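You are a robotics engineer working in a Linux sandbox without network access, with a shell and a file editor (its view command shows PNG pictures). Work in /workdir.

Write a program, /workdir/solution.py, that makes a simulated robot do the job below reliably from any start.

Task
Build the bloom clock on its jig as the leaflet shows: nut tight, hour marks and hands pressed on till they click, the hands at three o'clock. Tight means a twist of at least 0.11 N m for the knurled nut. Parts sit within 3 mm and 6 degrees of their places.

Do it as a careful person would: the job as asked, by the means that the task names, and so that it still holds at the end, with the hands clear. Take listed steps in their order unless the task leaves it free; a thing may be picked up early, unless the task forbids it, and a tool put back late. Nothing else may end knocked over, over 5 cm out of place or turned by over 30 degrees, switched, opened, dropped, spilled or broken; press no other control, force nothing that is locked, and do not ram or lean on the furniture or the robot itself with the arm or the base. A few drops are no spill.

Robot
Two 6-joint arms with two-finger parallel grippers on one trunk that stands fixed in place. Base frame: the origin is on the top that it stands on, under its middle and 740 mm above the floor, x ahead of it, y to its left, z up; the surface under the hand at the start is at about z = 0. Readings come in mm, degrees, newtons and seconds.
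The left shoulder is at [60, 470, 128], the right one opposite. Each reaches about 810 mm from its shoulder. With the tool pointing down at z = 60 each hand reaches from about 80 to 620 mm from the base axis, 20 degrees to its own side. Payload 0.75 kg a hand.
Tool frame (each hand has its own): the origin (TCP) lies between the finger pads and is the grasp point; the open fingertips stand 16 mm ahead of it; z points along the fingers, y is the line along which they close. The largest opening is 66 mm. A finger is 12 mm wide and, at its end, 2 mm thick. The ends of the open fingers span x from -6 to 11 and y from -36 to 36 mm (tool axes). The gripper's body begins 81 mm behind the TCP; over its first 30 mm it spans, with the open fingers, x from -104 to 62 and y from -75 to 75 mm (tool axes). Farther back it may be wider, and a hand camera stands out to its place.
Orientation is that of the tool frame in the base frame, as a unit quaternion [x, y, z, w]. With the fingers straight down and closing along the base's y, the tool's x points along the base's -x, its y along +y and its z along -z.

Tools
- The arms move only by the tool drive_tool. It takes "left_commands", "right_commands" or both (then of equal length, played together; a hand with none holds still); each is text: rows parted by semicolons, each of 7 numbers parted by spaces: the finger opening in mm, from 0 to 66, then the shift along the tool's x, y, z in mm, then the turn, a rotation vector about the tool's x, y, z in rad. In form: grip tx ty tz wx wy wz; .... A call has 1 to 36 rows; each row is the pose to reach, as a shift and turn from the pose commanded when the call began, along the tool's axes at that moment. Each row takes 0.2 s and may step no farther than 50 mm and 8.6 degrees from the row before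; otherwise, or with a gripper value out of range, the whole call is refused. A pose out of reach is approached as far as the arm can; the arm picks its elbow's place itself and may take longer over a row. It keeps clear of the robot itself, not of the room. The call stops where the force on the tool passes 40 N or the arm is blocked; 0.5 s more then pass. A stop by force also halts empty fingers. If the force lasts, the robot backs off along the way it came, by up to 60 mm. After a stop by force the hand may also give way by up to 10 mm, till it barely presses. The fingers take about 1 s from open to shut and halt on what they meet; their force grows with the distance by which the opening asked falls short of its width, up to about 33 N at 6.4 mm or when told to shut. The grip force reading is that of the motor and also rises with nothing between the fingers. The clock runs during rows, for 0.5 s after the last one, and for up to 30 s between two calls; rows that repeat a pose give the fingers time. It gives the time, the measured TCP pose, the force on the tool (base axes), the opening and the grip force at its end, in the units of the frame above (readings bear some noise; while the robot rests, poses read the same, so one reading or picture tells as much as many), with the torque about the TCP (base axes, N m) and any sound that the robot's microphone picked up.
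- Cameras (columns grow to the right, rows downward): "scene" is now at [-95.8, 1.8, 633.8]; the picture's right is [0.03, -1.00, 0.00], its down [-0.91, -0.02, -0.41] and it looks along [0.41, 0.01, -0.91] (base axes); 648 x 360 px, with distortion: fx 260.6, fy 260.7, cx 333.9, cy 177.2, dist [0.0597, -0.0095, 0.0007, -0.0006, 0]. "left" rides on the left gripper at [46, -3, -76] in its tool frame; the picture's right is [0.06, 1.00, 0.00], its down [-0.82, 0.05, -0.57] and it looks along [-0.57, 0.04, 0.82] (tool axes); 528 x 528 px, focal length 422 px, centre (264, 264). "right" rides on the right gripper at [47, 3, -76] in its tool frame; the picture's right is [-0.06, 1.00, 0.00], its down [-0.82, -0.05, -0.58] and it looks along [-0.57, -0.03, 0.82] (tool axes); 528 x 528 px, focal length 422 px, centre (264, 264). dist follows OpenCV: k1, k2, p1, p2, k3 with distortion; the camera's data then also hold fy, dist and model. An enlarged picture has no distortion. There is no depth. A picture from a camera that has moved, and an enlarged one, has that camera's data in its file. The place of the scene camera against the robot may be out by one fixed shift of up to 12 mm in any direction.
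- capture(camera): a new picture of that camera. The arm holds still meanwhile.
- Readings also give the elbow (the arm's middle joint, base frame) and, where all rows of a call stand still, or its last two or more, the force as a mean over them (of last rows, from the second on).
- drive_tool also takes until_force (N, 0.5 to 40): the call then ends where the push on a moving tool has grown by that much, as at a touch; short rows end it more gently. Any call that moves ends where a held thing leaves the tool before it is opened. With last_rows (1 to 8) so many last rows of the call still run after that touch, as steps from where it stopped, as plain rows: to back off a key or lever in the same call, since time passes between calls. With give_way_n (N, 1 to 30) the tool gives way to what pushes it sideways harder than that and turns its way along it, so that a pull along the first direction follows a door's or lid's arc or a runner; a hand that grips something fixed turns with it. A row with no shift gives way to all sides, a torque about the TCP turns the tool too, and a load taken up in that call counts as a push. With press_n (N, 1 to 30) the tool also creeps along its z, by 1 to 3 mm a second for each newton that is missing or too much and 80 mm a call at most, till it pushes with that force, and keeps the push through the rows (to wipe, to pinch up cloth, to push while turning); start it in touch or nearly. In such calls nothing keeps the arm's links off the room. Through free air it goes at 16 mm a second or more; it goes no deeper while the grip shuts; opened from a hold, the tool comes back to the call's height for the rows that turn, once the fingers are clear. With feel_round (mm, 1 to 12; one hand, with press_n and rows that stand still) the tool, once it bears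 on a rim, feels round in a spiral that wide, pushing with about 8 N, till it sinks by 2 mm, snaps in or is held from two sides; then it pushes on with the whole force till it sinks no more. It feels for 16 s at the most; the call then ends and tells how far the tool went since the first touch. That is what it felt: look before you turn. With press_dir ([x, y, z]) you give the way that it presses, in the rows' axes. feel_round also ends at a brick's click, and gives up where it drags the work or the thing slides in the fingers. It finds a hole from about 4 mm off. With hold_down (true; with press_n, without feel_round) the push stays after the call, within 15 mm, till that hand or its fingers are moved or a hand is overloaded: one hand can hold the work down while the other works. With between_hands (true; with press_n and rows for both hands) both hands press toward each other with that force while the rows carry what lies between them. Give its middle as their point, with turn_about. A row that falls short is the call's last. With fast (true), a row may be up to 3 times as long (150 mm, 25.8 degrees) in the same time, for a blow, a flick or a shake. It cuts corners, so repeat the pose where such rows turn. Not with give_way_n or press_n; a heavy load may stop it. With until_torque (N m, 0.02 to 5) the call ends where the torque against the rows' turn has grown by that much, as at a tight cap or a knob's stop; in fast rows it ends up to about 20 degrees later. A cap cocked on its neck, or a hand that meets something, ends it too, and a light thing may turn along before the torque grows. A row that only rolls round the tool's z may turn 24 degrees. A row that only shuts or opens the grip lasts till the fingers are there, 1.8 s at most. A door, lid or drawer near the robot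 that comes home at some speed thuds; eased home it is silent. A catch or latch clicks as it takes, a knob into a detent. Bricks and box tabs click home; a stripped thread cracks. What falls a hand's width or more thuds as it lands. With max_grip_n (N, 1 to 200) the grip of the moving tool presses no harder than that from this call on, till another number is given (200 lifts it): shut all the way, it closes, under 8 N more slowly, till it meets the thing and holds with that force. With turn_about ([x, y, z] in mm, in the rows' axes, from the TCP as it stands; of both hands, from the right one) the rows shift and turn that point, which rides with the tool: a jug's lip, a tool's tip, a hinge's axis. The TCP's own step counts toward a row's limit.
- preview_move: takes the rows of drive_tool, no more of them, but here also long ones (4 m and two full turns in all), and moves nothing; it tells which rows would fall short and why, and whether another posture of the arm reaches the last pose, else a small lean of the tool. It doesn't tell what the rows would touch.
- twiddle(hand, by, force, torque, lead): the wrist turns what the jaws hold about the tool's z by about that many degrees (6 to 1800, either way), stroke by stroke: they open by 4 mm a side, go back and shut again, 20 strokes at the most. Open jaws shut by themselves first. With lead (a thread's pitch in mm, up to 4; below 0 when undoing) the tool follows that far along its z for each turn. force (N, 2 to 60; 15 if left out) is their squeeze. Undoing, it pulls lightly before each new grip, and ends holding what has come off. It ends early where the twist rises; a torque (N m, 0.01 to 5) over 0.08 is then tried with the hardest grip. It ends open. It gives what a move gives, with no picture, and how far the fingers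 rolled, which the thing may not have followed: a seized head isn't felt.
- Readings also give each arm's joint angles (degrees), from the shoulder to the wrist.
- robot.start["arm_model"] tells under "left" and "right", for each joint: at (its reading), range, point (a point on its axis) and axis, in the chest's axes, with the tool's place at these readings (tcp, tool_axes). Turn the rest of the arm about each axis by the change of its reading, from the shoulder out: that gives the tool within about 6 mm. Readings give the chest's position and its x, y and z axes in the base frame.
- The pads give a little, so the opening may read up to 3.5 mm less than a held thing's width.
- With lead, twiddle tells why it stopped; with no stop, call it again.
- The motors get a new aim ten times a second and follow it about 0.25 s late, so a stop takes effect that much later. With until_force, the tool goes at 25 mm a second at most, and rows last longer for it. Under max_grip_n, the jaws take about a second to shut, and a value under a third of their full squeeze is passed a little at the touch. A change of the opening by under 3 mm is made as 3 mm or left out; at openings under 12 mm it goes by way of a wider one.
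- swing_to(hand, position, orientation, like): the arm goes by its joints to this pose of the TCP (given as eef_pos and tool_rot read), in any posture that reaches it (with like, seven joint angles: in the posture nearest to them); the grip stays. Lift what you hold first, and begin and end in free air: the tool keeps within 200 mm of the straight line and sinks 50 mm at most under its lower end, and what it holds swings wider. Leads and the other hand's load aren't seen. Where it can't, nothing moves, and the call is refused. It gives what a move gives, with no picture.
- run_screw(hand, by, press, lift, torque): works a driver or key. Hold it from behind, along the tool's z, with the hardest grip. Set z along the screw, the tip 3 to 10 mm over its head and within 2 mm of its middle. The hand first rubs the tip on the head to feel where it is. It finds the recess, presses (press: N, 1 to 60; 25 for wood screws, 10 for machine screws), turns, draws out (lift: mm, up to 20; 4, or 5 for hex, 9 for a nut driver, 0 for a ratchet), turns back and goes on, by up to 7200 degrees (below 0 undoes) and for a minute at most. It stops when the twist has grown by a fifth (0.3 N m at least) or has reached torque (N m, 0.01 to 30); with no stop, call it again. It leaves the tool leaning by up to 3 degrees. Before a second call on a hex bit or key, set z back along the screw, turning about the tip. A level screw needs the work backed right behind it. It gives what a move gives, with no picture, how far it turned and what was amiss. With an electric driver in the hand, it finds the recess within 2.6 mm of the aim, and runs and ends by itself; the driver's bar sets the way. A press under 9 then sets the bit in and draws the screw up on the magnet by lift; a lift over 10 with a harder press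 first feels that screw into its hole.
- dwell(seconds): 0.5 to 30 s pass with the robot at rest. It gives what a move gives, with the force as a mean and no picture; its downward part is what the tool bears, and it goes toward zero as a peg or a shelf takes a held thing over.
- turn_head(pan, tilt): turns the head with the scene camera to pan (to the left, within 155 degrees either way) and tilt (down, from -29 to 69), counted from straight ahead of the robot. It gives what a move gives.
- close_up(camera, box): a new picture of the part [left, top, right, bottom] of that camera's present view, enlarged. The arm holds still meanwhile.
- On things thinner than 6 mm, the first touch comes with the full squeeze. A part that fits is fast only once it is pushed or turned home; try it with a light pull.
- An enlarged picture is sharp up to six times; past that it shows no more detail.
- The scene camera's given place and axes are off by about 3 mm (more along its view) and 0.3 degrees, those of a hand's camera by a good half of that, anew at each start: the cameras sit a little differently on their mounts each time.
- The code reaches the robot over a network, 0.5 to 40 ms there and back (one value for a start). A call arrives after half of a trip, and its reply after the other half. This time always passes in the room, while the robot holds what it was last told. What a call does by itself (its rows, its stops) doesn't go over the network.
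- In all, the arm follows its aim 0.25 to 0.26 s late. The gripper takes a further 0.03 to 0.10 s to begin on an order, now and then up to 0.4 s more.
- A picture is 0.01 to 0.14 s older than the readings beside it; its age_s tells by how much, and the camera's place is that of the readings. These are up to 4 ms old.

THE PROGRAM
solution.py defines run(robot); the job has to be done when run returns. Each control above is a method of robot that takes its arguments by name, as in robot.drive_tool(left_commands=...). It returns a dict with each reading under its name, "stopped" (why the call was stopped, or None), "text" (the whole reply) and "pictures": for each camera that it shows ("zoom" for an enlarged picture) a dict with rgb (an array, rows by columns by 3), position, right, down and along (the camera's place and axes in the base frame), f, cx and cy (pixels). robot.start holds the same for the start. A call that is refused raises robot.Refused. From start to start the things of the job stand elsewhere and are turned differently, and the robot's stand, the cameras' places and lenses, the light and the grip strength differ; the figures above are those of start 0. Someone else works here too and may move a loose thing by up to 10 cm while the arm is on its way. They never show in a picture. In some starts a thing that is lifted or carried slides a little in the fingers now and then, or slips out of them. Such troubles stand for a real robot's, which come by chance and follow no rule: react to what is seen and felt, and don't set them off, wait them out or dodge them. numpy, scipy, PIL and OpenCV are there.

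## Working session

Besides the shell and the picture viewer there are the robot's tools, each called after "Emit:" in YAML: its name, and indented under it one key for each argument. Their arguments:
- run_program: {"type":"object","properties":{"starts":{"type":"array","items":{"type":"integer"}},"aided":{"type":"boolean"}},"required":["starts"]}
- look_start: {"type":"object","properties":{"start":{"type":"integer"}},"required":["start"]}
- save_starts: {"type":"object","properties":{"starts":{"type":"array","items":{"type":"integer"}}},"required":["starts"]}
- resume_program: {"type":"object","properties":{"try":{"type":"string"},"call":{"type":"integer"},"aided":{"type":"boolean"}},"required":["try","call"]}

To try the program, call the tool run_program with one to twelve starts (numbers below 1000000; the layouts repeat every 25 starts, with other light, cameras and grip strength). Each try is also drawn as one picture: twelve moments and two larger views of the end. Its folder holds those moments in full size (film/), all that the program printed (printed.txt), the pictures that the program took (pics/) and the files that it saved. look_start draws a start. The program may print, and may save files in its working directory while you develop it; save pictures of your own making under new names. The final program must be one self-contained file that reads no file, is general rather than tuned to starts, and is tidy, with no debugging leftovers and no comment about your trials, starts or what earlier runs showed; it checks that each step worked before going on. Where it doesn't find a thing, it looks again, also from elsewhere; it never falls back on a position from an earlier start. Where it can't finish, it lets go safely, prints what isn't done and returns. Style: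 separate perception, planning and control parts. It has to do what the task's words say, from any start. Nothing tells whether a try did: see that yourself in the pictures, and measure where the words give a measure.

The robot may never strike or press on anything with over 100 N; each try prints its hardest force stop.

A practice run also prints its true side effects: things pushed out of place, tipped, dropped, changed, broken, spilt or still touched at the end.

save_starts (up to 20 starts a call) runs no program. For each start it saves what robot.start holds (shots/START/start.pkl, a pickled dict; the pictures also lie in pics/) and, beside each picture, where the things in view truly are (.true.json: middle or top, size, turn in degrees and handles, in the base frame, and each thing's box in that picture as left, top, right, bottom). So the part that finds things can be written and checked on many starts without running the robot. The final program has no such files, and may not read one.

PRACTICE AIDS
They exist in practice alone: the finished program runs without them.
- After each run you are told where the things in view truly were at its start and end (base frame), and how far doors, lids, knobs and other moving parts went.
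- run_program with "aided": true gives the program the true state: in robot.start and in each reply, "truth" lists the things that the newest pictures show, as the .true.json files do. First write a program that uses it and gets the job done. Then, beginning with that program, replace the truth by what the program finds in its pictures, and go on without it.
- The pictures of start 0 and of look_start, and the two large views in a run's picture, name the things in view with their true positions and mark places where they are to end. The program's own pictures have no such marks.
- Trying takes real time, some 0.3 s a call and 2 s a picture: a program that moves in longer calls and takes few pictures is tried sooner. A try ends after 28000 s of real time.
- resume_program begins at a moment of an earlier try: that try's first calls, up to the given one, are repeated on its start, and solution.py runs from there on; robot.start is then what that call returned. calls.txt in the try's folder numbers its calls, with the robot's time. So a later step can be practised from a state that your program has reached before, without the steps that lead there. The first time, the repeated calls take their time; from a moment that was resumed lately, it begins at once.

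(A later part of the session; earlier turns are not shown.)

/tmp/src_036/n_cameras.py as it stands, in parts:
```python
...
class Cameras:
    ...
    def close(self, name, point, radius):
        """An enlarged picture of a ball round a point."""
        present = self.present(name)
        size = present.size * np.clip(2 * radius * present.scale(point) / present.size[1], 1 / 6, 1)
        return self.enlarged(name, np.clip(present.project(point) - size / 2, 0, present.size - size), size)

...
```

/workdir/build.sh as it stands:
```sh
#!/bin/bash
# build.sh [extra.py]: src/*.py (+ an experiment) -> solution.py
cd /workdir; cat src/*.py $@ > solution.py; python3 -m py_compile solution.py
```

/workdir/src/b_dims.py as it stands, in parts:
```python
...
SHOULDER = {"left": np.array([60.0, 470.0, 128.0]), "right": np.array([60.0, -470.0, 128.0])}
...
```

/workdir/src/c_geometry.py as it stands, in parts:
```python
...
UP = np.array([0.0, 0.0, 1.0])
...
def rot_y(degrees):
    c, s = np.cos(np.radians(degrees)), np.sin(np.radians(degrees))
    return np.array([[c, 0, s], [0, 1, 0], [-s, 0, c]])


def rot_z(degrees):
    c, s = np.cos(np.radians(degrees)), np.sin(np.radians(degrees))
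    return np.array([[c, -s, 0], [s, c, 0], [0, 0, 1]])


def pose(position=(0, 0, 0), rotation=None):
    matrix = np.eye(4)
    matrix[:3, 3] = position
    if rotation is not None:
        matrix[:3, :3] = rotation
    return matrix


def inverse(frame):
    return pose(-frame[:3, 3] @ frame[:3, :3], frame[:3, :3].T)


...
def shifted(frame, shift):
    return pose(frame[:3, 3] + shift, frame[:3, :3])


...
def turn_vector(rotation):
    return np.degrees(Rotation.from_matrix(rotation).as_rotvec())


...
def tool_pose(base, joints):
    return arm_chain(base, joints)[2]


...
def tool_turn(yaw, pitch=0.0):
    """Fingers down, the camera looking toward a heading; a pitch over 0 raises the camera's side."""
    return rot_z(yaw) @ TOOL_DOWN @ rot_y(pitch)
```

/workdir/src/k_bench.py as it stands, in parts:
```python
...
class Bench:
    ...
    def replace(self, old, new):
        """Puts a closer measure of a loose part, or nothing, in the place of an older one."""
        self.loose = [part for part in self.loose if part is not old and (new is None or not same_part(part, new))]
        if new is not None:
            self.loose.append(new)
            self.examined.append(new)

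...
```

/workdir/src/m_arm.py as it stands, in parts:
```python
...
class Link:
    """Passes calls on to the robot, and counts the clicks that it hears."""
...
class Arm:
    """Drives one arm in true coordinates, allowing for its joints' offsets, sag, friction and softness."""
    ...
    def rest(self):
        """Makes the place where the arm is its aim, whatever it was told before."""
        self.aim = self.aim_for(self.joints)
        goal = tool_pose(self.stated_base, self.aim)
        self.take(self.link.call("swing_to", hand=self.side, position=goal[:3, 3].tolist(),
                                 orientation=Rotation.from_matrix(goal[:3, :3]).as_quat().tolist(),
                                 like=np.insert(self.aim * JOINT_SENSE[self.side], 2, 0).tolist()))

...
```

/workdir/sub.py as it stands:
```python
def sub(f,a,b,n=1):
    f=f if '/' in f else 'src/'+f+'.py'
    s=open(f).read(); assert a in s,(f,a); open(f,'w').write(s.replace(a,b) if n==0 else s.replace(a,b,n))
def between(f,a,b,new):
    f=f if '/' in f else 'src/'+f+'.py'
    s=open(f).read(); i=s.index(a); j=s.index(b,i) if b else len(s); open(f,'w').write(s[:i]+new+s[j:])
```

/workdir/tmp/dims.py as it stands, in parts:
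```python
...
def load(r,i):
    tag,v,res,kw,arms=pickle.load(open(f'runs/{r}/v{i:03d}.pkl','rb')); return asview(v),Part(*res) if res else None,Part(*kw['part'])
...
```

```bash
cd /workdir && cat src/f_survey.py src/j_calibration.py; cat tmp/stat.py tmp/show.py tmp/sub.py
```

```text
# ======================================================================================
# Perception: finding things roughly, in an overhead picture in which the table's grey is 100
# ======================================================================================

BENCH_MIDDLE, BENCH_REACH = (BENCH_LOW + BENCH_HIGH) / 2, (BENCH_HIGH - BENCH_LOW).max() / 2


def best_match(view, image, height, kernels, per_mm, middle=BENCH_MIDDLE, reach=BENCH_REACH):
    """The level frame at which one of these kernels, listed by their turn, fits an image best, and how well."""
    rim = max(len(kernel) for kernel in kernels.values()) // 2
    flat = view.flatten(image.astype(np.float32), pose([*middle[:2], height]), reach + rim / per_mm, per_mm)
    matches = {turn: peak(cv2.matchTemplate(flat, kernel, cv2.TM_CCORR)) for turn, kernel in kernels.items()}
    turn = max(matches, key=lambda turn: matches[turn][1])
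    return pose([*middle[:2] + matches[turn][0] / per_mm, 0], rot_z(turn)), matches[turn][1]


def patches(view, mask, least, most):
    """The pixels of each patch in a mask whose area on the table lies between these, in square mm."""
    count, labels, stats, _ = cv2.connectedComponentsWithStats(mask.astype(np.uint8))
    for label in range(1, count):
        left, top, width, height, size = stats[label]
        if least < size / view.scale(view.on_plane([left, top], 0)) ** 2 < most:
            yield np.argwhere(labels[top:top + height, left:left + width] == label)[:, ::-1] + [left + 0.5, top + 0.5]


def values_at(image, pixels):
    return image[pixels[:, 1].astype(int), pixels[:, 0].astype(int)]


def tidied(mask, gaps, specks=1):
    """A mask with its narrow gaps filled and its narrow specks taken away; both widths are in pixels."""
    closed = cv2.morphologyEx(mask.astype(np.uint8), cv2.MORPH_CLOSE, cv2.getStructuringElement(cv2.MORPH_ELLIPSE, (gaps, gaps)))
    return cv2.morphologyEx(closed, cv2.MORPH_OPEN, cv2.getStructuringElement(cv2.MORPH_ELLIPSE, (specks, specks)))


def wood_mask(view):
    return (yellow_share(view) > 0.25) & (view.rgb[..., 1] > 0.6 * view.rgb[..., 0])


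def gold_mask(view):
    red, green, _ = np.moveaxis(view.rgb, -1, 0)
    share = yellow_share(view)
    return ((share > 0.61) | (share > 0.3) & (red > 190)) & (green > 0.5 * red)


def find_leaflet(view):
    """The frame in the middle of the leaflet's foot, with x pointing behind it, by its white margin."""
    kernels = {turn: box_kernel((5, LEAFLET_HALF_WIDTH), 12, turn, 0.4, front_only=True) for turn in range(-24, 25)}
    frame, score = best_match(view, np.clip(view.rgb.min(2) - 95, 0, 30), 0, kernels, 0.4)
    return frame @ pose([-10, 0, 0]) if score > 8 else None


def find_jig(view):
    """The jig's frame, by its round base and its two screws."""
    wood = wood_mask(view)
    frame, score = best_match(view, wood, JIG_TOP, {0: ring_kernel(0, JIG_RADIUS, 12, 0.5)}, 0.5)
    matches = [best_match(view, ~wood, screw[2], {0: ring_kernel(0, 4, 4, 2)}, 2, screw, 18) for screw in apply(frame, JIG_SCREWS)]
    left, right = (screw[:3, 3] for screw, _ in matches)
    if min(score, *(strength for _, strength in matches)) < 0.4 or abs(flat_distance(left, right) - 2 * JIG_SCREWS[0, 1]) > 6:
        return None
    return pose((left + right) / 2, rot_z(heading(left - right) - 90))


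def find_board(view, jig):
    """The frame of the board on which some of the parts are laid out."""
    wood = (yellow_share(view) > 0.25).astype(np.float32)
    cv2.fillConvexPoly(wood, view.project(apply(jig, circle(JIG_RADIUS + 3, JIG_TOP))).astype(np.int32), 0)
    kernels = {turn: box_kernel(np.add(BOARD_HALF, 3), 10, turn, 0.3) for turn in range(-42, 43, 3)}
    frame, score = best_match(view, wood, BOARD_TOP / 2, kernels, 0.3)
    if score < 0.55:
        return None
    corners = box_corners((-BOARD_HALF[0], -BOARD_HALF[1], 0), (*BOARD_HALF, BOARD_TOP))
    image = 100 * yellow_share(view).clip(0, 0.42)
    return fit_outline([view], lambda view, frame: [(image, silhouette_edges(view, frame, corners, 6))],
                       frame, (5, 5, 0, 0, 0, 3), (8, 4, 2)).frame


def find_movement(view, bench):
    """Gold with a dark square case round it."""
    dark = (brightness(view) < 62) & (view.rgb.min(2) > 0.65 * view.rgb.max(2))
    gold = tidied(gold_mask(view), 5)
    kernels = {turn: box_kernel((CASE_HALF + 2, CASE_HALF + 2), 10, turn, 0.5) for turn in range(-45, 45, 5)}
    cases = []
    for pixels in patches(view, gold, 25, 400):
        foot = bench.foot_under(view, pixels.mean(0), 25)
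        if view.flatten(dark.astype(np.float32), pose(foot + CASE_TOP * UP), 20, 0.5).mean() > 0.55:
            cases.append((*best_match(view, dark | gold, foot[2] + CASE_TOP / 2, kernels, 0.5, foot, 14), foot[2]))
    return [Part("movement", shifted(frame, height * UP)) for frame, score, height in cases if score > 0.4][:1]


def find_marks(view, bench):
    """Gold patches, the largest first, each taken to stand upright."""
    sized = []
    for pixels in patches(view, tidied(gold_mask(view), 5, 7), 75, 900):
        foot = bench.foot_under(view, pixels.mean(0), 9)
        if bench.on_board(foot, 8):
            foot = view.on_plane(pixels.mean(0), BOARD_TOP - MARK_PIN + 9) - 9 * UP
        slant = flat_distance(foot, view.eye) / view.eye[2]
        sized.append((len(pixels) / view.scale(foot) ** 2 / (195 + 130 * slant), foot))
    return [Part("large mark" if size > 1 else "small mark", pose(foot)) for size, foot in sorted(sized, key=lambda item: -item[0])]


def find_washer(view, bench):
    washers = []
    for pixels in patches(view, (redness(view) > 20) & (yellow_share(view) > 0.62), 250, 900):
        foot = view.on_plane(pixels.mean(0), WASHER_REST + 1.5) - 1.5 * UP
        if bench.board is None or flat_distance(foot, apply(bench.board, BOARD_POST)) > 12:
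            foot = bench.foot_under(view, pixels.mean(0), 1.5)
        washers.append(Part("washer", pose(foot)))
    return washers


def find_hands(view, bench):
    """Teal patches: the hub is where one is thickest, the tip lies farthest from it."""
    mask, hands = (tealness(view) > 22) & (view.rgb[..., 0] < 0.5 * view.rgb[..., 1]), []
    thickness = cv2.distanceTransform(tidied(mask, 13), cv2.DIST_L2, 5)
    for pixels in patches(view, mask, 220, 1100):
        depth = values_at(thickness, pixels)
        hub = bench.foot_under(view, pixels[depth > 0.8 * depth.max()].mean(0), 4)
        reaches = view.on_plane(pixels, hub[2] + 1) - hub
        tip = reaches[np.argmax(np.linalg.norm(reaches, axis=1))]
        kind = min(BLADE_LENGTH, key=lambda kind: abs(BLADE_LENGTH[kind] - 1 - np.linalg.norm(tip)))
        hands.append(Part(kind, pose(hub, rot_z(heading(tip)))))
    return hands


def find_nut(view, bench):
    """Dark bores with an even grey ring round them, the clearest first."""
    per_mm, light = view.scale(np.zeros(3)), brightness(view)
    grey = (view.rgb.min(2) > 0.75 * view.rgb.max(2)) & (light > 62)
    ring, bore = (np.maximum(ring_kernel(*radii, 1, per_mm), 0) for radii in ((5.5, 9.5), (0, 3.4)))
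    shade = cv2.filter2D(light, -1, bore) / (cv2.filter2D(light, -1, ring) + 1)
    likely = (shade < 0.5) & (cv2.filter2D(grey.astype(np.float32), -1, ring) > 0.9)
    spots = sorted(patches(view, likely, 0, 60), key=lambda pixels: values_at(shade, pixels).min())
    return [Part("nut", pose(bench.foot_under(view, pixels.mean(0), 9))) for pixels in spots]


def find_parts(view, bench):
    """All that looks like a loose part of the kit and lies where one can."""
    for part in bench.fitted:
        for corners in (apply(part.frame, body) for body in bodies_of(part.kind)):
            if not bench.on_face(corners[0]) or corners[:, 2].max() > bench.face[2, 3] + 1:
                view.paint_over(corners, (100, 100, 100), 4)
    cases = find_movement(view, bench)
    others = [part for find in (find_marks, find_washer, find_hands, find_nut) for part in find(view, bench)
              if not any(flat_distance(part.frame[:3, 3], case.frame[:3, 3]) < 1.2 * CASE_HALF for case in cases)]
    return [part for part in cases + others if bench.may_lie_at(part.frame[:3, 3])]


# ======================================================================================
# Calibration: where the arms and the cameras truly are
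# ======================================================================================

Sighting = namedtuple("Sighting", "camera stated seen place")


class Calibration:
    """The errors of the joints' readings, the arms' bases and the cameras, fitted to sightings of the face and of the fingertips."""

    # How large the errors may be: of each arm's joints, of its base, of its camera, and of the scene camera.
    SPREADS = np.array([[2.5] * 6] * 2 + [[3.5, 3.5, 1.5, 0.35, 0.35, 0.05]] * 2 + [[1.2, 1.2, 2, 0.25, 0.25, 0.25]] * 2
                       + [[8, 8, 8, 0.3, 0.3, 0.3]])

    def __init__(self, mount_turns):
        self.stated_mounts = {side: pose(CAMERA_PLACE[side], mount_turns[side]) for side in SHOULDER}
        self.forget()

    def forget(self):
        self.errors = np.zeros_like(self.SPREADS)
        self.offsets, self.bases, self.mounts = self.meaning(self.errors)
        self.fingertips = {}
        self.faces = []
        self.heights = []
        self.sightings = []

    def meaning(self, errors):
        """Each arm's true joint angles less its read ones, its base, and each camera's pose in its tool's or stated frame."""
        bases = {side: pose(SHOULDER[side]) @ nudge(error) for side, error in zip(SHOULDER, errors[2:])}
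        mounts = {side: self.stated_mounts[side] @ nudge(error) for side, error in zip(SHOULDER, errors[4:])}
        return dict(zip(SHOULDER, errors)), bases, {**mounts, "scene": nudge(errors[6])}

    def add_face(self, face, height):
        """Starts a new place at which the face lies still, with its painted side at a known height."""
        self.faces.append(face)
        self.heights.append(height)

    def add_sighting(self, camera, stated, seen):
        """The face's pose as a camera sees it; `stated` is the scene camera's stated pose, or an arm's read joints."""
        self.sightings.append(Sighting(camera, stated, seen, len(self.faces) - 1))

    def add_fingertips(self, side, seen):
        """The point between the fingertips as that hand's camera sees it."""
        self.fingertips[side] = seen

    def solve(self):
        """Fits everything anew; gives each sighting's miss in units of its expected scatter."""
        def unpack(values):
            errors, changes = np.split(values.reshape(-1, 6), [len(self.errors)])
            return errors, [face @ nudge(change) for face, change in zip(self.faces, changes)]

        def misses(values):
            errors, faces = unpack(values)
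            offsets, bases, mounts = self.meaning(errors)
            result = []
            for camera, stated, seen, place in self.sightings:
                carrier = stated if camera == "scene" else tool_pose(bases[camera], stated + offsets[camera])
                expected = inverse(carrier @ mounts[camera]) @ faces[place]
                turn = np.degrees(cv2.Rodrigues(expected[:3, :3] @ seen[:3, :3].T)[0].ravel())
                miss = np.r_[(expected[:3, 3] - seen[:3, 3]) / (0.1 + 0.0006 * seen[2, 3]), turn / 0.08]
                result.append(miss / (1 + (miss @ miss / 40) ** 2) ** 0.125)
            result += [(apply(mounts[side], seen) - FINGERTIPS) / 0.2 for side, seen in self.fingertips.items()]
            result += [np.r_[face[:2, 2] / 0.002, (face[2, 3] - height) / 0.15] for face, height in zip(faces, self.heights)]
            return np.concatenate(result + [(errors / self.SPREADS).ravel()])

        start = np.r_[self.errors.ravel(), np.zeros(6 * len(self.faces))]
        fit = least_squares(misses, start, method="lm", max_nfev=5 * (len(start) + 1))
        self.errors, self.faces = unpack(fit.x)
        self.offsets, self.bases, self.mounts = self.meaning(self.errors)
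        return np.sqrt((fit.fun[:6 * len(self.sightings)].reshape(-1, 6) ** 2).mean(1))
import sys,glob,re,numpy as np
np.set_printoptions(precision=2,suppress=True,linewidth=180)
for d in sorted(glob.glob(f'/workdir/runs/{sys.argv[1]}*')):
    L=open(d+'/trace.txt').read().split('\n'); out=[]; f=0; n=0; first=None
    for l in L:
        if ' sunk ' in l:
            n+=1
            if n==1: first=float(re.findall(r'-?[\d.]+',l.split('off=')[1])[2])
        if ' push force' in l: f=int(float(l.split('force=')[1].split()[0]))
        if 'checkpoint' in l and n: out.append(f'{l.split()[2][:2]}:{first:.1f}x{n}/{f}'); f=n=0
    print(d[-11:],' '.join(out))
    S=[float(l.split('secs=')[1].split()[0]) for l in L if ' settle ' in l]; print('   settle',len(S),round(np.mean(S),1),max(S),sum('ok=0' in l for l in L))
exec(open('/workdir/exp/dev.py').read())
# show.py cols size run:ids ...
cols,size=int(sys.argv[1]),int(sys.argv[2]); ims=[]
for a in sys.argv[3:]:
    r,ids=a.split(':'); r=glob.glob(f'/workdir/runs/{r.replace("_","_start")}*' if '*' in r else f'/workdir/runs/{r.replace("_","_start")}')[0]
    fs=sorted(glob.glob(r+'/v*.pkl')) if ids=='all' else [f'{r}/v{int(i):03d}.pkl' for i in ids.split(',')]
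    for f in fs:
        tag,v,res,kw,arms=pickle.load(open(f,'rb')); v=asview(v)
        p=Part(*res) if isinstance(res,tuple) else Part(*kw['part']) if 'part' in kw else None
        im=drawn(v,p); im=cv2.resize(im,(size,size*im.shape[0]//im.shape[1]),interpolation=cv2.INTER_AREA); cv2.putText(im,f'{f[-7:-4]} {tag}'+('' if isinstance(res,tuple) else ' ?'),(5,20),0,.6,(255,255,0),2); ims.append(im)
sheet(ims,cols)cat: tmp/sub.py: No such file or directory
```

```bash
cd /workdir && grep -n "checkpoint hour hand" -A60 runs/038_start0/trace.txt | cut -c1-220 | head -70; nproc; free -g
```

```text
259:== checkpoint hour hand call 938 t=1132.7
260-238 t=1136 survey n=[0. 0. 0. 0. 0. 1. 0.] board=[ 356.66 -280.73    0.58]
261-239 t=1140 examine minute hand [ 205.75 -407.64    0.  ] tilt 0.0 [(0.93, 'mi', 0), (0.93, 'mi', 0), (0.93, 'mi', 0), (0.93, 'mi', 0), ('free', 0.93, 0.9, (-1.1))] d=[-0.42  0.71  0.  ] [0.   0.   0.27]
262-240 t=1143 hover minute hand [ 205.5  -408.01    0.  ] tilt 0.0 [(0.99, 'mi', 0)] d=[-0.25 -0.36  0.  ] [ 0.    0.   -0.08] lean=0.27 pitch=0.0
263-241 t=1162 settle ok=0.0 secs=18.0 miss=[ 3.47  1.55 -5.36]
264-242 t=1164 gripped opening=12.5 off=[ 3.15  1.49 -5.57]
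265-243 t=1166 held minute hand [ 202.83 -407.12   36.61] tilt 1.0 [(0.95, 'mi', 1)] d=[-1.15  1.15 -0.38] [-0.2   0.41 -2.89]
266-244 t=1171 held minute hand [304.65 -41.69 117.45] tilt 0.8 [(0.92, 'mi', 1)] d=[ 0.02 -0.01  0.23] [0.42 0.2  0.03]
267-245 t=1171 shaft movement [309.36 -57.82  40.  ] tilt 0.0 [(0.92, 'mi', 1)] d=[ 0.4   0.21 -0.  ] [0. 0. 0.] share=0.86
268-246 t=1179 settle ok=1.0 secs=5.6 miss=[ -0.     0.7  -43.39]
269-247 t=1183 sunk off=[-1.5  -2.6   7.75]
270-248 t=1188 sunk off=[-2.37 -4.23  7.42]
271-249 t=1192 sunk off=[-3.55 -5.31  7.53]
272-250 t=1196 sunk off=[-4.28 -7.11  2.77]
273-251 t=1200 sunk off=[-4.82 -8.21  1.73]
274-252 t=1200 held minute hand [304.44 -65.36  85.49] tilt 12.0 [(0.9, 'mi', 12)] d=[-0.1   0.66  0.46] [ 5.73  2.55 -0.06]
275-253 t=1202 push force=10.0 F=[-11.6 -18.5  -4.2] p=[303.38 -66.34  87.22]
276-254 t=1205 push force=15.0 F=[-11.1 -19.3  -4.5] p=[302.48 -67.73  83.58]
277-255 t=1207 push force=20.0 F=[-12.2 -20.2  -5.8] p=[301.53 -69.4   81.49]
278-256 t=1207 pushed off=[ -7.83 -11.58  -1.81] clicks=0.0
279-257 t=1209 TROUBLE why=a pose is out of reach
280-258 t=1215 seated minute hand [309.88 -57.25  75.14] tilt 0.0 [(0.58, 'mi', 0), (0.63, 'mi', 0), (0.5, 'mi', 0), (0.61, 'mi', 0)] d=[ 0.52  0.57 -8.16] [ 0.    0.   24.57]
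281-259 t=1215 TROUBLE why=there is no room to press from above
282-260 t=1217 seated NONE minute hand [309.36 -57.82  83.3 ] [(0.47, 'mi', 0), (0.48, 'mi', 0), (0.56, 'mi', 0), (0.44, 'mi', 0)]
283-261 t=1220 seated NONE minute hand [309.36 -57.82  83.3 ] [(0.49, 'mi', 0), (0.48, 'mi', 0), (0.49, 'mi', 0), (0.49, 'mi', 0)]
284-262 t=1220 TROUBLE why=the minute hand has not stayed in its place
285-263 t=1223 survey n=[0. 0. 0. 0. 2. 0. 0.] board=[ 356.58 -280.74    0.52]
286-264 t=1228 examine NONE hour hand [334.91 -73.84  65.05] [(0.21, 'ho', 0), (0.19, 'ho', 0), (0.23, 'ho', 0), (0.23, 'mi', 0), ('free', 0.23, 0.26, (-5.5))]
287-265 t=1231 examine NONE hour hand [334.91 -73.84  65.05] [(0.23, 'ho', 0), (0.26, 'ho', 0), (0.25, 'ho', 0), (0.22, 'ho', 0), ('free', 0.26, 0.27, (-5.0))]
288-266 t=1234 examine NONE hour hand [287.32 -69.05  65.05] [(0.37, 'mi', 0), (0.36, 'mi', 0), (0.37, 'mi', 0), (0.38, 'mi', 0), ('free', 0.38, 0.37, (-0.2))]
289-267 t=1238 examine NONE hour hand [287.32 -69.05  65.05] [(0.33, 'ho', 0), (0.3, 'ho', 0), (0.28, 'mi', 0), (0.33, 'ho', 0), ('free', 0.33, 0.33, (-0.7))]
290-268 t=1241 search at=[ 150. -200.] n=1.0
291-269 t=1244 examine NONE hour hand [286.58 -66.8   65.05] [(0.35, 'mi', 0), (0.35, 'mi', 0), (0.37, 'mi', 0), (0.36, 'mi', 0), ('free', 0.37, 0.37, (0.2))]
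292-270 t=1248 examine NONE hour hand [286.58 -66.8   65.05] [(0.33, 'ho', 0), (0.28, 'mi', 0), (0.36, 'ho', 0), (0.34, 'ho', 0), ('free', 0.36, 0.36, (0.1))]
293-271 t=1254 search at=[ 330. -200.] n=0.0
294-272 t=1262 search at=[ 480. -200.] n=0.0
295-273 t=1268 search at=[ 150. -380.] n=0.0
296-274 t=1271 search at=[ 330. -380.] n=0.0
297-275 t=1276 search at=[ 480. -380.] n=0.0
298-276 t=1280 search at=[150. -20.] n=2.0
299-277 t=1285 examine NONE hour hand [334.25 -75.64  65.05] [(0.26, 'ho', 0), (0.27, 'ho', 0), (0.19, 'mi', 0), (0.28, 'ho', 0), ('free', 0.28, 0.28, (-6.4))]
300-278 t=1288 examine NONE hour hand [334.25 -75.64  65.05] [(0.22, 'ho', 0), (0.22, 'ho', 0), (0.22, 'ho', 0), (0.25, 'ho', 0), ('free', 0.25, 0.25, (-2.3))]
301-279 t=1292 examine NONE hour hand [286.23 -69.8   65.05] [(0.35, 'mi', 0), (0.36, 'mi', 0), (0.35, 'mi', 0), (0.33, 'mi', 0), ('free', 0.36, 0.36, (0.1))]
302-280 t=1296 examine NONE hour hand [286.23 -69.8   65.05] [(0.33, 'ho', 0), (0.31, 'ho', 0), (0.32, 'mi', 0), (0.33, 'ho', 0), ('free', 0.33, 0.35, (-0.7))]
303-281 t=1303 search at=[330. -20.] n=2.0
304-282 t=1310 examine NONE hour hand [324.61 -74.75  65.05] [(0.27, 'mi', 0), (0.27, 'mi', 0), (0.27, 'mi', 0), (0.24, 'mi', 0), ('free', 0.27, 0.34, (-8.0))]
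305-283 t=1313 examine NONE hour hand [324.61 -74.75  65.05] [(0.2, 'ho', 0), (0.24, 'ho', 0), (0.26, 'ho', 0), (0.2, 'ho', 0), ('free', 0.26, 0.24, (-6.0))]
306-284 t=1317 examine NONE hour hand [283.79 -69.21  65.05] [(0.37, 'mi', 0), (0.36, 'mi', 0), (0.36, 'mi', 0), (0.37, 'mi', 0), ('free', 0.37, 0.35, (-0.1))]
307-285 t=1320 examine NONE hour hand [283.79 -69.21  65.05] [(0.33, 'ho', 0), (0.35, 'ho', 0), (0.35, 'ho', 0), (0.36, 'ho', 0), ('free', 0.36, 0.33, (0.4))]
308-286 t=1324 search at=[480. -20.] n=0.0
309-287 t=1332 search at=[150. 160.] n=0.0
310-288 t=1335 search at=[330. 160.] n=0.0
311-289 t=1345 search at=[480. 160.] n=0.0
312-290 t=1353 search at=[ 150. -520.] n=0.0
313-291 t=1356 search at=[ 330. -520.] n=0.0
314-292 t=1359 search at=[ 480. -520.] n=0.0
315-293 t=1359 TROUBLE why=no minute hand can be taken
316-294 t=1364 survey n=[0. 0. 0. 0. 2. 0. 0.] board=[ 356.68 -280.75    0.58]
317-295 t=1368 examine NONE hour hand [334.91 -73.85  65.05] [(0.26, 'ho', 0), (0.27, 'ho', 0), (0.27, 'ho', 0), (0.18, 'mi', 0), ('free', 0.27, 0.3, (-5.4))]
318-296 t=1372 examine NONE hour hand [334.91 -73.85  65.05] [(0.26, 'ho', 0), (0.22, 'ho', 0), (0.27, 'ho', 0), (0.28, 'ho', 0), ('free', 0.28, 0.24, (-4.1))]
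319-297 t=1375 examine NONE hour hand [287.29 -69.09  65.05] [(0.33, 'mi', 0), (0.34, 'mi', 0), (0.38, 'mi', 0), (0.34, 'mi', 0), ('free', 0.38, 0.34, (0.4))]
2
               total        used        free      shared  buff/cache   available
Mem:               3           0           2           0           0           3
Swap:              0           0           0
```

```bash
cd /workdir && awk '$1>1139 && $1<1210' runs/038_start0/drive.txt | cut -c1-220; cat sub.py 2>/dev/null || find . -name sub.py; cat tmp/ed.py | head -5
```

```text
1139.7 r n=10 [ 198.45 -412.43  103.02] q=[ 25.3 -24.1 139.1  -1.7  79.4  -4.3] F=[2.9 1.  1.9] op=49.6 gf=0.1  
1143.1 r n=12 [ 208.66 -404.29   48.31] q=[ 24.8 -26.6 151.6  -0.7  54.4 -24.8] F=[-2.  -1.2  0.1] op=25.6 gf=0.1  
1144.4 r n=8 [ 207.66 -404.02   33.38] q=[ 24.7 -24.  153.3  -0.4  50.1 -24.9] F=[-0.3  1.8  7.5] op=25.6 gf=0.1  
1145.5 r n=3 [ 203.26 -407.01   24.66] q=[ 24.4 -20.2 152.8  -0.4  50.8 -24.8] F=[-2.4 -2.9 -7.3] op=25.6 gf=0.1  
1146.7 r n=3 [ 204.27 -406.7    23.77] q=[ 24.3 -19.4 152.4  -0.4  50.9 -24.6] F=[-2.9 -0.3 -7.7] op=25.6 gf=0.0  
1147.8 r n=3 [ 204.96 -406.38   23.81] q=[ 24.3 -18.8 152.   -0.4  51.2 -24.6] F=[-0.2 -1.7 -7.1] op=25.6 gf=0.1  
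1148.9 r n=3 [ 205.32 -406.34   23.92] q=[ 24.4 -18.3 151.6  -0.5  51.7 -24.3] F=[-1.2 -1.5 -8.5] op=25.6 gf=0.1  
1150.0 r n=3 [ 205.22 -406.31   24.24] q=[ 24.3 -17.9 151.2  -0.4  52.3 -24.5] F=[-5.4 -2.9 -5.3] op=25.6 gf=0.1  
1151.2 r n=3 [ 205.44 -406.61   23.87] q=[ 24.2 -17.4 150.9  -0.4  52.6 -24.3] F=[-3.1 -3.4 -6. ] op=25.6 gf=0.1  
1152.3 r n=3 [ 205.19 -406.06   23.7 ] q=[ 24.3 -16.9 150.6  -0.3  53.  -24.2] F=[-4.8 -1.  -6.4] op=25.6 gf=0.2  
1153.4 r n=3 [ 205.61 -406.46   23.52] q=[ 24.2 -16.4 150.2  -0.3  53.4 -24.1] F=[-3.9 -1.5 -6.4] op=25.6 gf=0.0  
1154.5 r n=3 [ 205.61 -406.14   23.45] q=[ 24.1 -15.9 149.9  -0.2  53.8 -24.3] F=[-2.3 -2.6 -6.8] op=25.6 gf=0.1  
1155.6 r n=3 [ 206.35 -406.86   23.28] q=[ 23.8 -15.4 149.6  -0.2  54.1 -24.2] F=[-3.6 -1.2 -6.7] op=25.6 gf=0.0  
1156.8 r n=3 [ 205.77 -405.59   23.23] q=[ 24.2 -15.  149.3  -0.1  54.5 -24. ] F=[-5.7 -1.7 -6.5] op=25.6 gf=0.0  
1157.9 r n=3 [ 205.52 -406.51   22.74] q=[ 23.9 -14.5 149.1  -0.   54.9 -24.2] F=[-2.1 -0.9 -7.1] op=25.6 gf=0.0  
1159.0 r n=3 [ 206.26 -405.97   23.19] q=[ 24.  -14.1 148.7  -0.1  55.2 -24. ] F=[-2.3 -1.1 -5.8] op=25.6 gf=0.2  
1160.1 r n=3 [ 205.44 -405.94   22.51] q=[ 24.1 -13.7 148.5  -0.1  55.5 -23.9] F=[-2.2 -1.7 -6.5] op=25.6 gf=0.1  
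1161.2 r n=3 [ 206.28 -406.77   23.29] q=[ 23.8 -13.6 148.3  -0.1  55.8 -23.9] F=[-4.8 -1.9 -5.8] op=25.6 gf=0.0  
1162.4 r n=3 [ 207.15 -405.84   23.06] q=[ 23.9 -13.2 148.   -0.1  55.9 -23.9] F=[-3.5 -1.7 -4.1] op=25.6 gf=0.1  
1163.5 r n=2 [ 207.45 -405.74   23.26] q=[ 23.9 -13.2 147.9  -0.1  56.  -23.9] F=[-3.5 -1.9 -0.7] op=12.5 gf=33.4  
1165.6 r n=8 [ 205.89 -405.98   60.02] q=[ 24.1 -19.2 144.2  -0.1  66.4 -23.9] F=[ 0.2  1.5 -4.7] op=12.5 gf=32.8  
1171.0 r n=22 [305.06 -38.97 140.7 ] q=[ 62.   38.7  48.5  -4.3 102.6 -44.7] F=[ -6.5 -13.6  -3.5] op=12.5 gf=32.8  
1173.2 r n=8 [310.66 -55.16 121.7 ] q=[ 60.7  36.5  56.2  -4.9  98.1 -45.9] F=[ 8.8 14.2  3.7] op=12.5 gf=33.3  
1174.3 r n=3 [310.1  -55.17 127.12] q=[ 60.7  36.5  55.1  -4.6  99.3 -46. ] F=[ -6.8 -10.3  -6.5] op=12.5 gf=33.0  
1175.4 r n=3 [310.64 -53.38 133.63] q=[ 60.6  36.5  53.8  -4.4 100.1 -46.1] F=[4.5 8.3 1.9] op=12.5 gf=33.0  
1176.5 r n=3 [311.26 -56.15 141.02] q=[ 60.4  36.7  52.1  -4.3 102.4 -46.1] F=[ -8.5 -14.4  -6.2] op=12.5 gf=32.8  
1177.7 r n=3 [311.19 -53.99 148.33] q=[ 60.4  36.8  50.5  -4.1 103.4 -46.2] F=[-6.6 -8.8 -5. ] op=12.5 gf=33.1  
1178.8 r n=3 [310.28 -55.4  156.87] q=[ 60.4  36.9  48.7  -4.1 105.6 -46.4] F=[ -8.8 -15.7  -7.3] op=12.5 gf=32.9  
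1183.3 r n=20 [310.09 -55.2  113.76] q=[ 60.3  42.9  47.2  -3.8 107.2 -46.5] F=[1.2 1.6 4.5] op=12.5 gf=33.2  
1187.5 r n=18 [309.54 -56.33 113.28] q=[ 60.2  44.1  45.4  -3.8 109.4 -46.6] F=[-12.3 -22.1  -2.2] op=12.5 gf=32.7  
1191.6 r n=18 [308.68 -56.97 113.23] q=[ 60.2  45.4  43.4  -3.7 111.5 -46.8] F=[ -6.7 -10.5   3.2] op=12.5 gf=33.2  
1195.9 r n=19 [308.42 -58.16 108.22] q=[ 60.1  47.2  41.4  -3.5 113.6 -46.9] F=[2.9 4.7 4.3] op=12.6 gf=32.7  
1199.8 r n=17 [308.28 -58.88 107.  ] q=[ 59.9  48.6  39.4  -3.2 115.6 -47.1] F=[3.1 6.5 4.2] op=12.5 gf=33.2  
1202.3 r n=9 [307.46 -59.47 108.57] q=[ 60.   49.8  37.2  -3.2 117.8 -47.1] F=[-11.6 -18.5  -4.2] op=12.5 gf=33.7  
1204.7 r n=9 [306.9  -60.31 104.67] q=[ 59.9  51.6  34.9  -3.3 120.  -47.4] F=[-11.1 -19.3  -4.5] op=12.5 gf=32.8  
1207.0 r n=9 [306.38 -61.49 102.31] q=[ 59.8  53.5  32.3  -3.  122.4 -47.4] F=[-12.2 -20.2  -5.8] op=12.6 gf=33.0  
1207.8 r n=1 [305.18 -62.79 108.14] q=[ 59.9  53.6  31.1  -3.1 124.  -47.3] F=[ -8.7 -16.1  -5.7] op=12.5 gf=32.9  
1208.9 r n=2 [305.08 -62.69 108.46] q=[ 59.8  53.6  31.1  -3.  124.  -47.4] F=[ 2.2  4.7 -0.2] op=22.6 gf=0.0  
def sub(f,a,b,n=1):
    f=f if '/' in f else 'src/'+f+'.py'
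    s=open(f).read(); assert a in s,(f,a); open(f,'w').write(s.replace(a,b) if n==0 else s.replace(a,b,n))
def between(f,a,b,new):
    f=f if '/' in f else 'src/'+f+'.py'
    s=open(f).read(); i=s.index(a); j=s.index(b,i) if b else len(s); open(f,'w').write(s[:i]+new+s[j:])
from sub import *
# ---- helpers that several parts use go to the geometry
between('l_transfer','def tilt_of(','def squared(','')
between('l_plan','def family(','def merged(','')
sub('c_geometry','''def blend(''','''def tilt_of(frame):
```

```bash
cd /workdir && ls runs/038_start0/ | head; tail -n 5 runs/038_start0/calls.txt | cut -c1-200; grep -n "^9[4-9][0-9]" runs/038_start0/calls.txt | cut -c1-200 | head -50
```

```text
calls.txt
drive.txt
film
film.png
pics
printed.txt
solution.py
tau.txt
trace.txt
v000.pkl
1158 1493.4 s capture
1159 1496.2 s drive_tool
1160 1496.2 s capture
1161 1499.4 s drive_tool
1162 1499.4 s capture
940:940 1136.0 s capture
941:941 1136.1 s close_up
942:942 1136.1 s close_up
943:943 1136.1 s close_up
944:944 1136.1 s close_up
945:945 1136.2 s close_up
946:946 1136.2 s close_up
947:947 1136.2 s close_up
948:948 1136.2 s close_up
949:949 1136.2 s close_up
950:950 1136.3 s close_up
951:951 1136.3 s close_up
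952:952 1136.3 s close_up
953:953 1136.3 s close_up
954:954 1136.3 s close_up
955:955 1136.4 s close_up
956:956 1139.7 s drive_tool
957:957 1139.7 s close_up
958:958 1143.1 s drive_tool
959:959 1143.1 s close_up
960:960 1144.4 s drive_tool
961:961 1145.5 s drive_tool
962:962 1146.7 s drive_tool
963:963 1147.8 s drive_tool
964:964 1148.9 s drive_tool
965:965 1150.0 s drive_tool
966:966 1151.2 s drive_tool
967:967 1152.3 s drive_tool
968:968 1153.4 s drive_tool
969:969 1154.5 s drive_tool
970:970 1155.6 s drive_tool
971:971 1156.8 s drive_tool
972:972 1157.9 s drive_tool
973:973 1159.0 s drive_tool
974:974 1160.1 s drive_tool
975:975 1161.2 s drive_tool
976:976 1162.4 s drive_tool
977:977 1163.5 s drive_tool
978:978 1165.6 s drive_tool
979:979 1165.6 s close_up
980:980 1171.0 s drive_tool
981:981 1171.0 s close_up
982:982 1171.0 s close_up
983:983 1173.2 s drive_tool
984:984 1174.3 s drive_tool
985:985 1175.4 s drive_tool
986:986 1176.5 s drive_tool
987:987 1177.7 s drive_tool
988:988 1178.8 s drive_tool
989:989 1183.3 s drive_tool
```

```bash
cd /workdir && python3 - <<'E'
import numpy as np,glob
np.set_printoptions(precision=2,suppress=True,linewidth=200)
d=np.loadtxt('runs/038_start0/tau.txt')
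for r in d[(d[:,0]>1135)&(d[:,0]<1190)]: print(r[0],r[8:14],r[14:20])
for f in sorted(glob.glob('runs/038_start*/tau.txt')):
    d=np.loadtxt(f); L=open(f.replace('tau','drive')).read().split('\n')[:-1]
    n=np.array([int(l.split('n=')[1].split()[0]) for l in L]); 
    m=n>=8
    print(f,len(d),np.percentile(np.abs(d[m,8:14]),[50,90,97],axis=0).round(2).tolist())
E
python3 - <<'E'
import pickle,glob
s=pickle.load(open(sorted(glob.glob('/workdir/shots/*/start.pkl'))[0],'rb')); print(s['arm_model']['right'])
E
```

```text
1136.0 [-0.1  -0.2   0.46  0.01 -0.34 -0.04] [ 22.21 -17.81  93.71  -0.43 103.75  22.04]
1139.7 [-0.14  0.28  0.42 -0.02 -0.53 -0.  ] [ 25.26 -24.13 139.14  -1.7   79.38  -4.27]
1143.1 [-0.27  0.27  0.22  0.15 -0.25 -0.27] [ 24.81 -26.6  151.56  -0.68  54.4  -24.8 ]
1144.4 [-0.32  2.4   1.25 -0.19 -3.51 -0.13] [ 24.71 -23.98 153.33  -0.4   50.12 -24.91]
1145.5 [-0.15  1.57  0.49  0.03 -3.28 -0.07] [ 24.41 -20.25 152.85  -0.43  50.76 -24.84]
1146.7 [-0.13  1.59  0.44 -0.01 -3.11 -0.2 ] [ 24.35 -19.37 152.41  -0.42  50.89 -24.64]
1147.8 [-0.17  1.62  0.42 -0.01 -2.92 -0.08] [ 24.34 -18.84 152.    -0.41  51.23 -24.55]
1148.9 [-0.29  1.65  0.42  0.11 -2.9  -0.24] [ 24.41 -18.32 151.59  -0.52  51.7  -24.31]
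1150.0 [ 0.11  1.76  0.42 -0.14 -3.03  0.21] [ 24.3  -17.85 151.18  -0.38  52.33 -24.52]
1151.2 [-0.1   1.9   0.26 -0.01 -2.81 -0.18] [ 24.17 -17.39 150.92  -0.37  52.59 -24.34]
1152.3 [-0.17  1.75  0.33 -0.04 -2.9  -0.14] [ 24.34 -16.89 150.6   -0.33  52.99 -24.21]
1153.4 [-0.14  1.67  0.36  0.   -2.92 -0.07] [ 24.15 -16.35 150.25  -0.33  53.37 -24.14]
1154.5 [ 0.03  1.65  0.36 -0.14 -2.92  0.17] [ 24.12 -15.85 149.9   -0.19  53.8  -24.31]
1155.6 [ 0.06  1.68  0.33  0.02 -2.8  -0.07] [ 23.81 -15.38 149.58  -0.21  54.1  -24.24]
1156.8 [-0.15  1.72  0.27 -0.08 -2.76 -0.2 ] [ 24.22 -14.99 149.31  -0.13  54.45 -24.05]
1157.9 [-0.01  1.58  0.24 -0.09 -2.85  0.15] [ 23.87 -14.48 149.07  -0.04  54.85 -24.2 ]
1159.0 [-0.16  1.58  0.42  0.09 -2.98 -0.17] [ 24.03 -14.11 148.66  -0.13  55.25 -24.03]
1160.1 [-0.08  1.67  0.14 -0.04 -2.73 -0.16] [ 24.11 -13.66 148.52  -0.09  55.52 -23.87]
1161.2 [ 0.02  1.89  0.22  0.05 -2.9   0.05] [ 23.78 -13.64 148.31  -0.14  55.82 -23.92]
1162.4 [-0.04  1.73  0.34 -0.02 -2.75  0.01] [ 23.93 -13.19 147.98  -0.12  55.93 -23.94]
1163.5 [-0.03  1.71  0.42 -0.02 -2.8   0.03] [ 23.92 -13.16 147.91  -0.12  55.98 -23.95]
1165.6 [-0.15  1.08  1.05 -0.01 -2.83 -0.05] [ 24.13 -19.18 144.2   -0.08  66.41 -23.86]
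1171.0 [ 0.18  0.31  1.96 -0.11 -1.98  0.03] [ 61.96  38.73  48.47  -4.35 102.62 -44.73]
1173.2 [ 0.17 -0.41  1.68 -0.14 -1.74  0.31] [ 60.7   36.47  56.21  -4.87  98.1  -45.89]
1174.3 [ 0.09 -0.04  1.1  -0.24 -1.53  0.07] [ 60.66  36.51  55.12  -4.62  99.34 -45.97]
1175.4 [ 0.03  0.01  1.31 -0.24 -1.24  0.15] [ 60.61  36.51  53.81  -4.38 100.15 -46.12]
1176.5 [ 0.18 -0.2   1.67 -0.06 -1.99 -0.03] [ 60.36  36.7   52.14  -4.32 102.4  -46.09]
1177.7 [ 0.09 -0.1   1.65 -0.25 -1.53  0.14] [ 60.39  36.8   50.49  -4.07 103.44 -46.23]
1178.8 [-0.   -0.12  1.79 -0.01 -1.87  0.13] [ 60.4   36.92  48.7   -4.06 105.56 -46.36]
1183.3 [ 0.12  1.16  1.51 -0.21 -1.67  0.14] [ 60.28  42.91  47.19  -3.85 107.23 -46.5 ]
1187.5 [ 0.04  0.97  1.84 -0.03 -2.13  0.13] [ 60.24  44.14  45.35  -3.82 109.36 -46.62]
runs/038_start0/tau.txt 569 [[0.06, 0.14, 0.17, 0.11, 0.18, 0.13], [0.21, 1.06, 1.74, 0.31, 1.96, 0.48], [0.29, 1.18, 1.97, 0.47, 2.12, 0.74]]
runs/038_start1/tau.txt 478 [[0.07, 0.13, 0.13, 0.08, 0.1, 0.12], [0.22, 1.12, 0.32, 0.2, 0.32, 0.41], [0.4, 1.19, 0.49, 0.61, 0.43, 0.73]]
runs/038_start2/tau.txt 484 [[0.06, 0.15, 0.12, 0.08, 0.12, 0.13], [0.27, 1.08, 0.28, 0.25, 0.28, 0.37], [0.41, 1.47, 0.43, 0.48, 0.44, 0.63]]
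runs/038_start3/tau.txt 477 [[0.05, 0.12, 0.13, 0.1, 0.12, 0.13], [0.21, 1.08, 0.39, 0.27, 0.34, 0.43], [0.63, 1.22, 0.54, 0.59, 0.44, 0.6]]
runs/038_start5/tau.txt 535 [[0.06, 0.11, 0.12, 0.07, 0.12, 0.08], [0.18, 1.18, 0.32, 0.23, 0.3, 0.41], [0.57, 1.73, 0.46, 0.63, 0.4, 0.62]]
runs/038_start6/tau.txt 511 [[0.07, 0.16, 0.16, 0.08, 0.12, 0.14], [0.32, 1.08, 0.47, 0.24, 0.36, 0.43], [0.51, 1.23, 0.69, 0.66, 0.51, 0.68]]
runs/038_start7/tau.txt 599 [[0.08, 0.2, 0.15, 0.1, 0.14, 0.18], [0.44, 1.2, 0.67, 0.69, 0.98, 0.77], [1.07, 1.66, 1.3, 1.04, 3.3, 1.17]]
runs/038_start8/tau.txt 377 [[0.09, 0.16, 0.15, 0.09, 0.16, 0.15], [0.28, 0.99, 0.36, 0.34, 0.35, 0.52], [0.49, 1.24, 0.58, 0.81, 0.63, 0.69]]
{'at': [14.47, -13.93, 0.0, 95.04, -0.13, 99.33, 14.38], 'range': [[-175.0, 175.0], [-104.0, 70.0], [0.0, 0.0], [2.0, 178.0], [-175.0, 175.0], [-105.0, 126.0], [-175.0, 175.0]], 'point': [[60.0, -470.0, -48.0], [60.0, -470.0, 0.0], [60.0, -470.0, 0.0], [46.0, -473.6, 305.5], [237.4, -424.2, 336.4], [333.0, -399.6, 351.9], [332.3, -400.0, 247.2]], 'axis': [[0.0, 0.0, 1.0], [-0.2498, 0.9683, 0.0], [0.0, 0.0, 0.0], [-0.2498, 0.9683, 0.0], [0.9567, 0.2468, 0.1545], [-0.2495, 0.9684, -0.0022], [-0.0069, -0.0041, -1.0]], 'slides': [False, False, False, False, False, False, False], 'tcp': [331.7, -400.4, 152.2], 'tool_axes': [[-1.0, -0.0004, 0.0061], [-0.0004, 1.0, -0.0041], [-0.0061, -0.0041, -1.0]]}
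```

```bash
cd /workdir
cat > exp/e17.py <<'E'
def trace(*a,**k): pass
def run(robot):
    L=Link(robot); a=Arm(L,'right'); a.rest()
    out=open('prev.txt','w'); import pickle; res=[]
    here=tool_pose(a.stated_base,a.aim)
    def row(t):
        s=inverse(here)@t; return " ".join(f"{v:.5f}" for v in (30,*s[:3,3],*np.radians(turn_vector(s[:3,:3]))))
    shown=0
    for z in (17,35):
      for rel in (0,45,90,135,165):
        for lean in (0,15,30):
            way=25; rows=[]; rs=list(range(260,90,-10))
            turn=rot_z(way)@rot_y(-lean*-1)@rot_z(-way)@tool_turn(way+rel)
            # lean>0: fingers point inward, wrist farther out
            ts=[pose(SHOULDER['right']*[1,1,0]+rot_z(way)@[r,0,z],turn) for r in rs]
            ts=[shifted(ts[0],150*UP)]+ts
            try: r=robot.preview_move(right_commands="; ".join(map(row,ts)))
            except robot.Refused as e: out.write(f'{z} {rel} {lean} refused {e}\n'); continue
            out.write(f'== z={z} rel={rel} lean={lean} dirz={turn[:,2].round(2)}\n{r["text"]}\n')
    out.close()
E
./build.sh exp/e17.py
```

```text
(no output)
```

Emit:
run_program:
  starts: [0]

```text
start 0: the program ran to its end; ended at 1 s after 31 calls; force stops 0; side effects: none; picture: runs/039_start0/film.png
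truly, at the start (base frame, mm): clock movement middle [197.0, -165.0, 25.0], turned 7.0 degrees; rubber washer middle [353.0, -357.0, 23.0], turned -90.0 degrees; painted clock face middle [250.0, 177.0, 48.0], turned -124.0 degrees; knurled nut middle [252.0, -284.0, 5.0], turned -14.0 degrees; large hour mark middle [427.0, -141.0, 7.0], turned -92.0 degrees; small hour mark middle [233.0, -239.0, 7.0], turned -153.0 degrees; large hour mark middle [454.0, -228.0, 7.0], turned -1.0 degrees; small hour mark middle [317.0, -283.0, 14.0], turned -90.0 degrees; small hour mark middle [269.0, -338.0, 7.0], turned -66.0 degrees; large hour mark middle [494.0, -352.0, 7.0], turned 22.0 degrees; small hour mark middle [272.0, -184.0, 7.0], turned 124.0 degrees; small hour mark middle [353.0, -247.0, 14.0], turned -90.0 degrees; large hour mark middle [389.0, -319.0, 14.0], turned -90.0 degrees; small hour mark middle [353.0, -283.0, 14.0], turned -90.0 degrees; small hour mark middle [466.0, -282.0, 7.0], turned -144.0 degrees; hour hand middle [148.0, -296.0, 4.0], turned 35.0 degrees
truly, at the end (base frame, mm): clock movement middle [197.0, -165.0, 25.0], turned 7.0 degrees; rubber washer middle [353.0, -357.0, 23.0], turned -90.0 degrees; painted clock face middle [250.0, 177.0, 48.0], turned -124.0 degrees; knurled nut middle [252.0, -284.0, 5.0], turned -14.0 degrees; large hour mark middle [427.0, -141.0, 7.0], turned -92.0 degrees; small hour mark middle [233.0, -239.0, 7.0], turned -153.0 degrees; large hour mark middle [454.0, -228.0, 7.0], turned -1.0 degrees; small hour mark middle [317.0, -283.0, 14.0], turned -90.0 degrees; small hour mark middle [269.0, -338.0, 7.0], turned -66.0 degrees; large hour mark middle [494.0, -352.0, 7.0], turned 22.0 degrees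; small hour mark middle [272.0, -184.0, 7.0], turned 124.0 degrees; small hour mark middle [353.0, -247.0, 14.0], turned -90.0 degrees; large hour mark middle [389.0, -319.0, 14.0], turned -90.0 degrees; small hour mark middle [353.0, -283.0, 14.0], turned -90.0 degrees; small hour mark middle [466.0, -282.0, 7.0], turned -144.0 degrees; hour hand middle [148.0, -296.0, 4.0], turned 35.0 degrees
```

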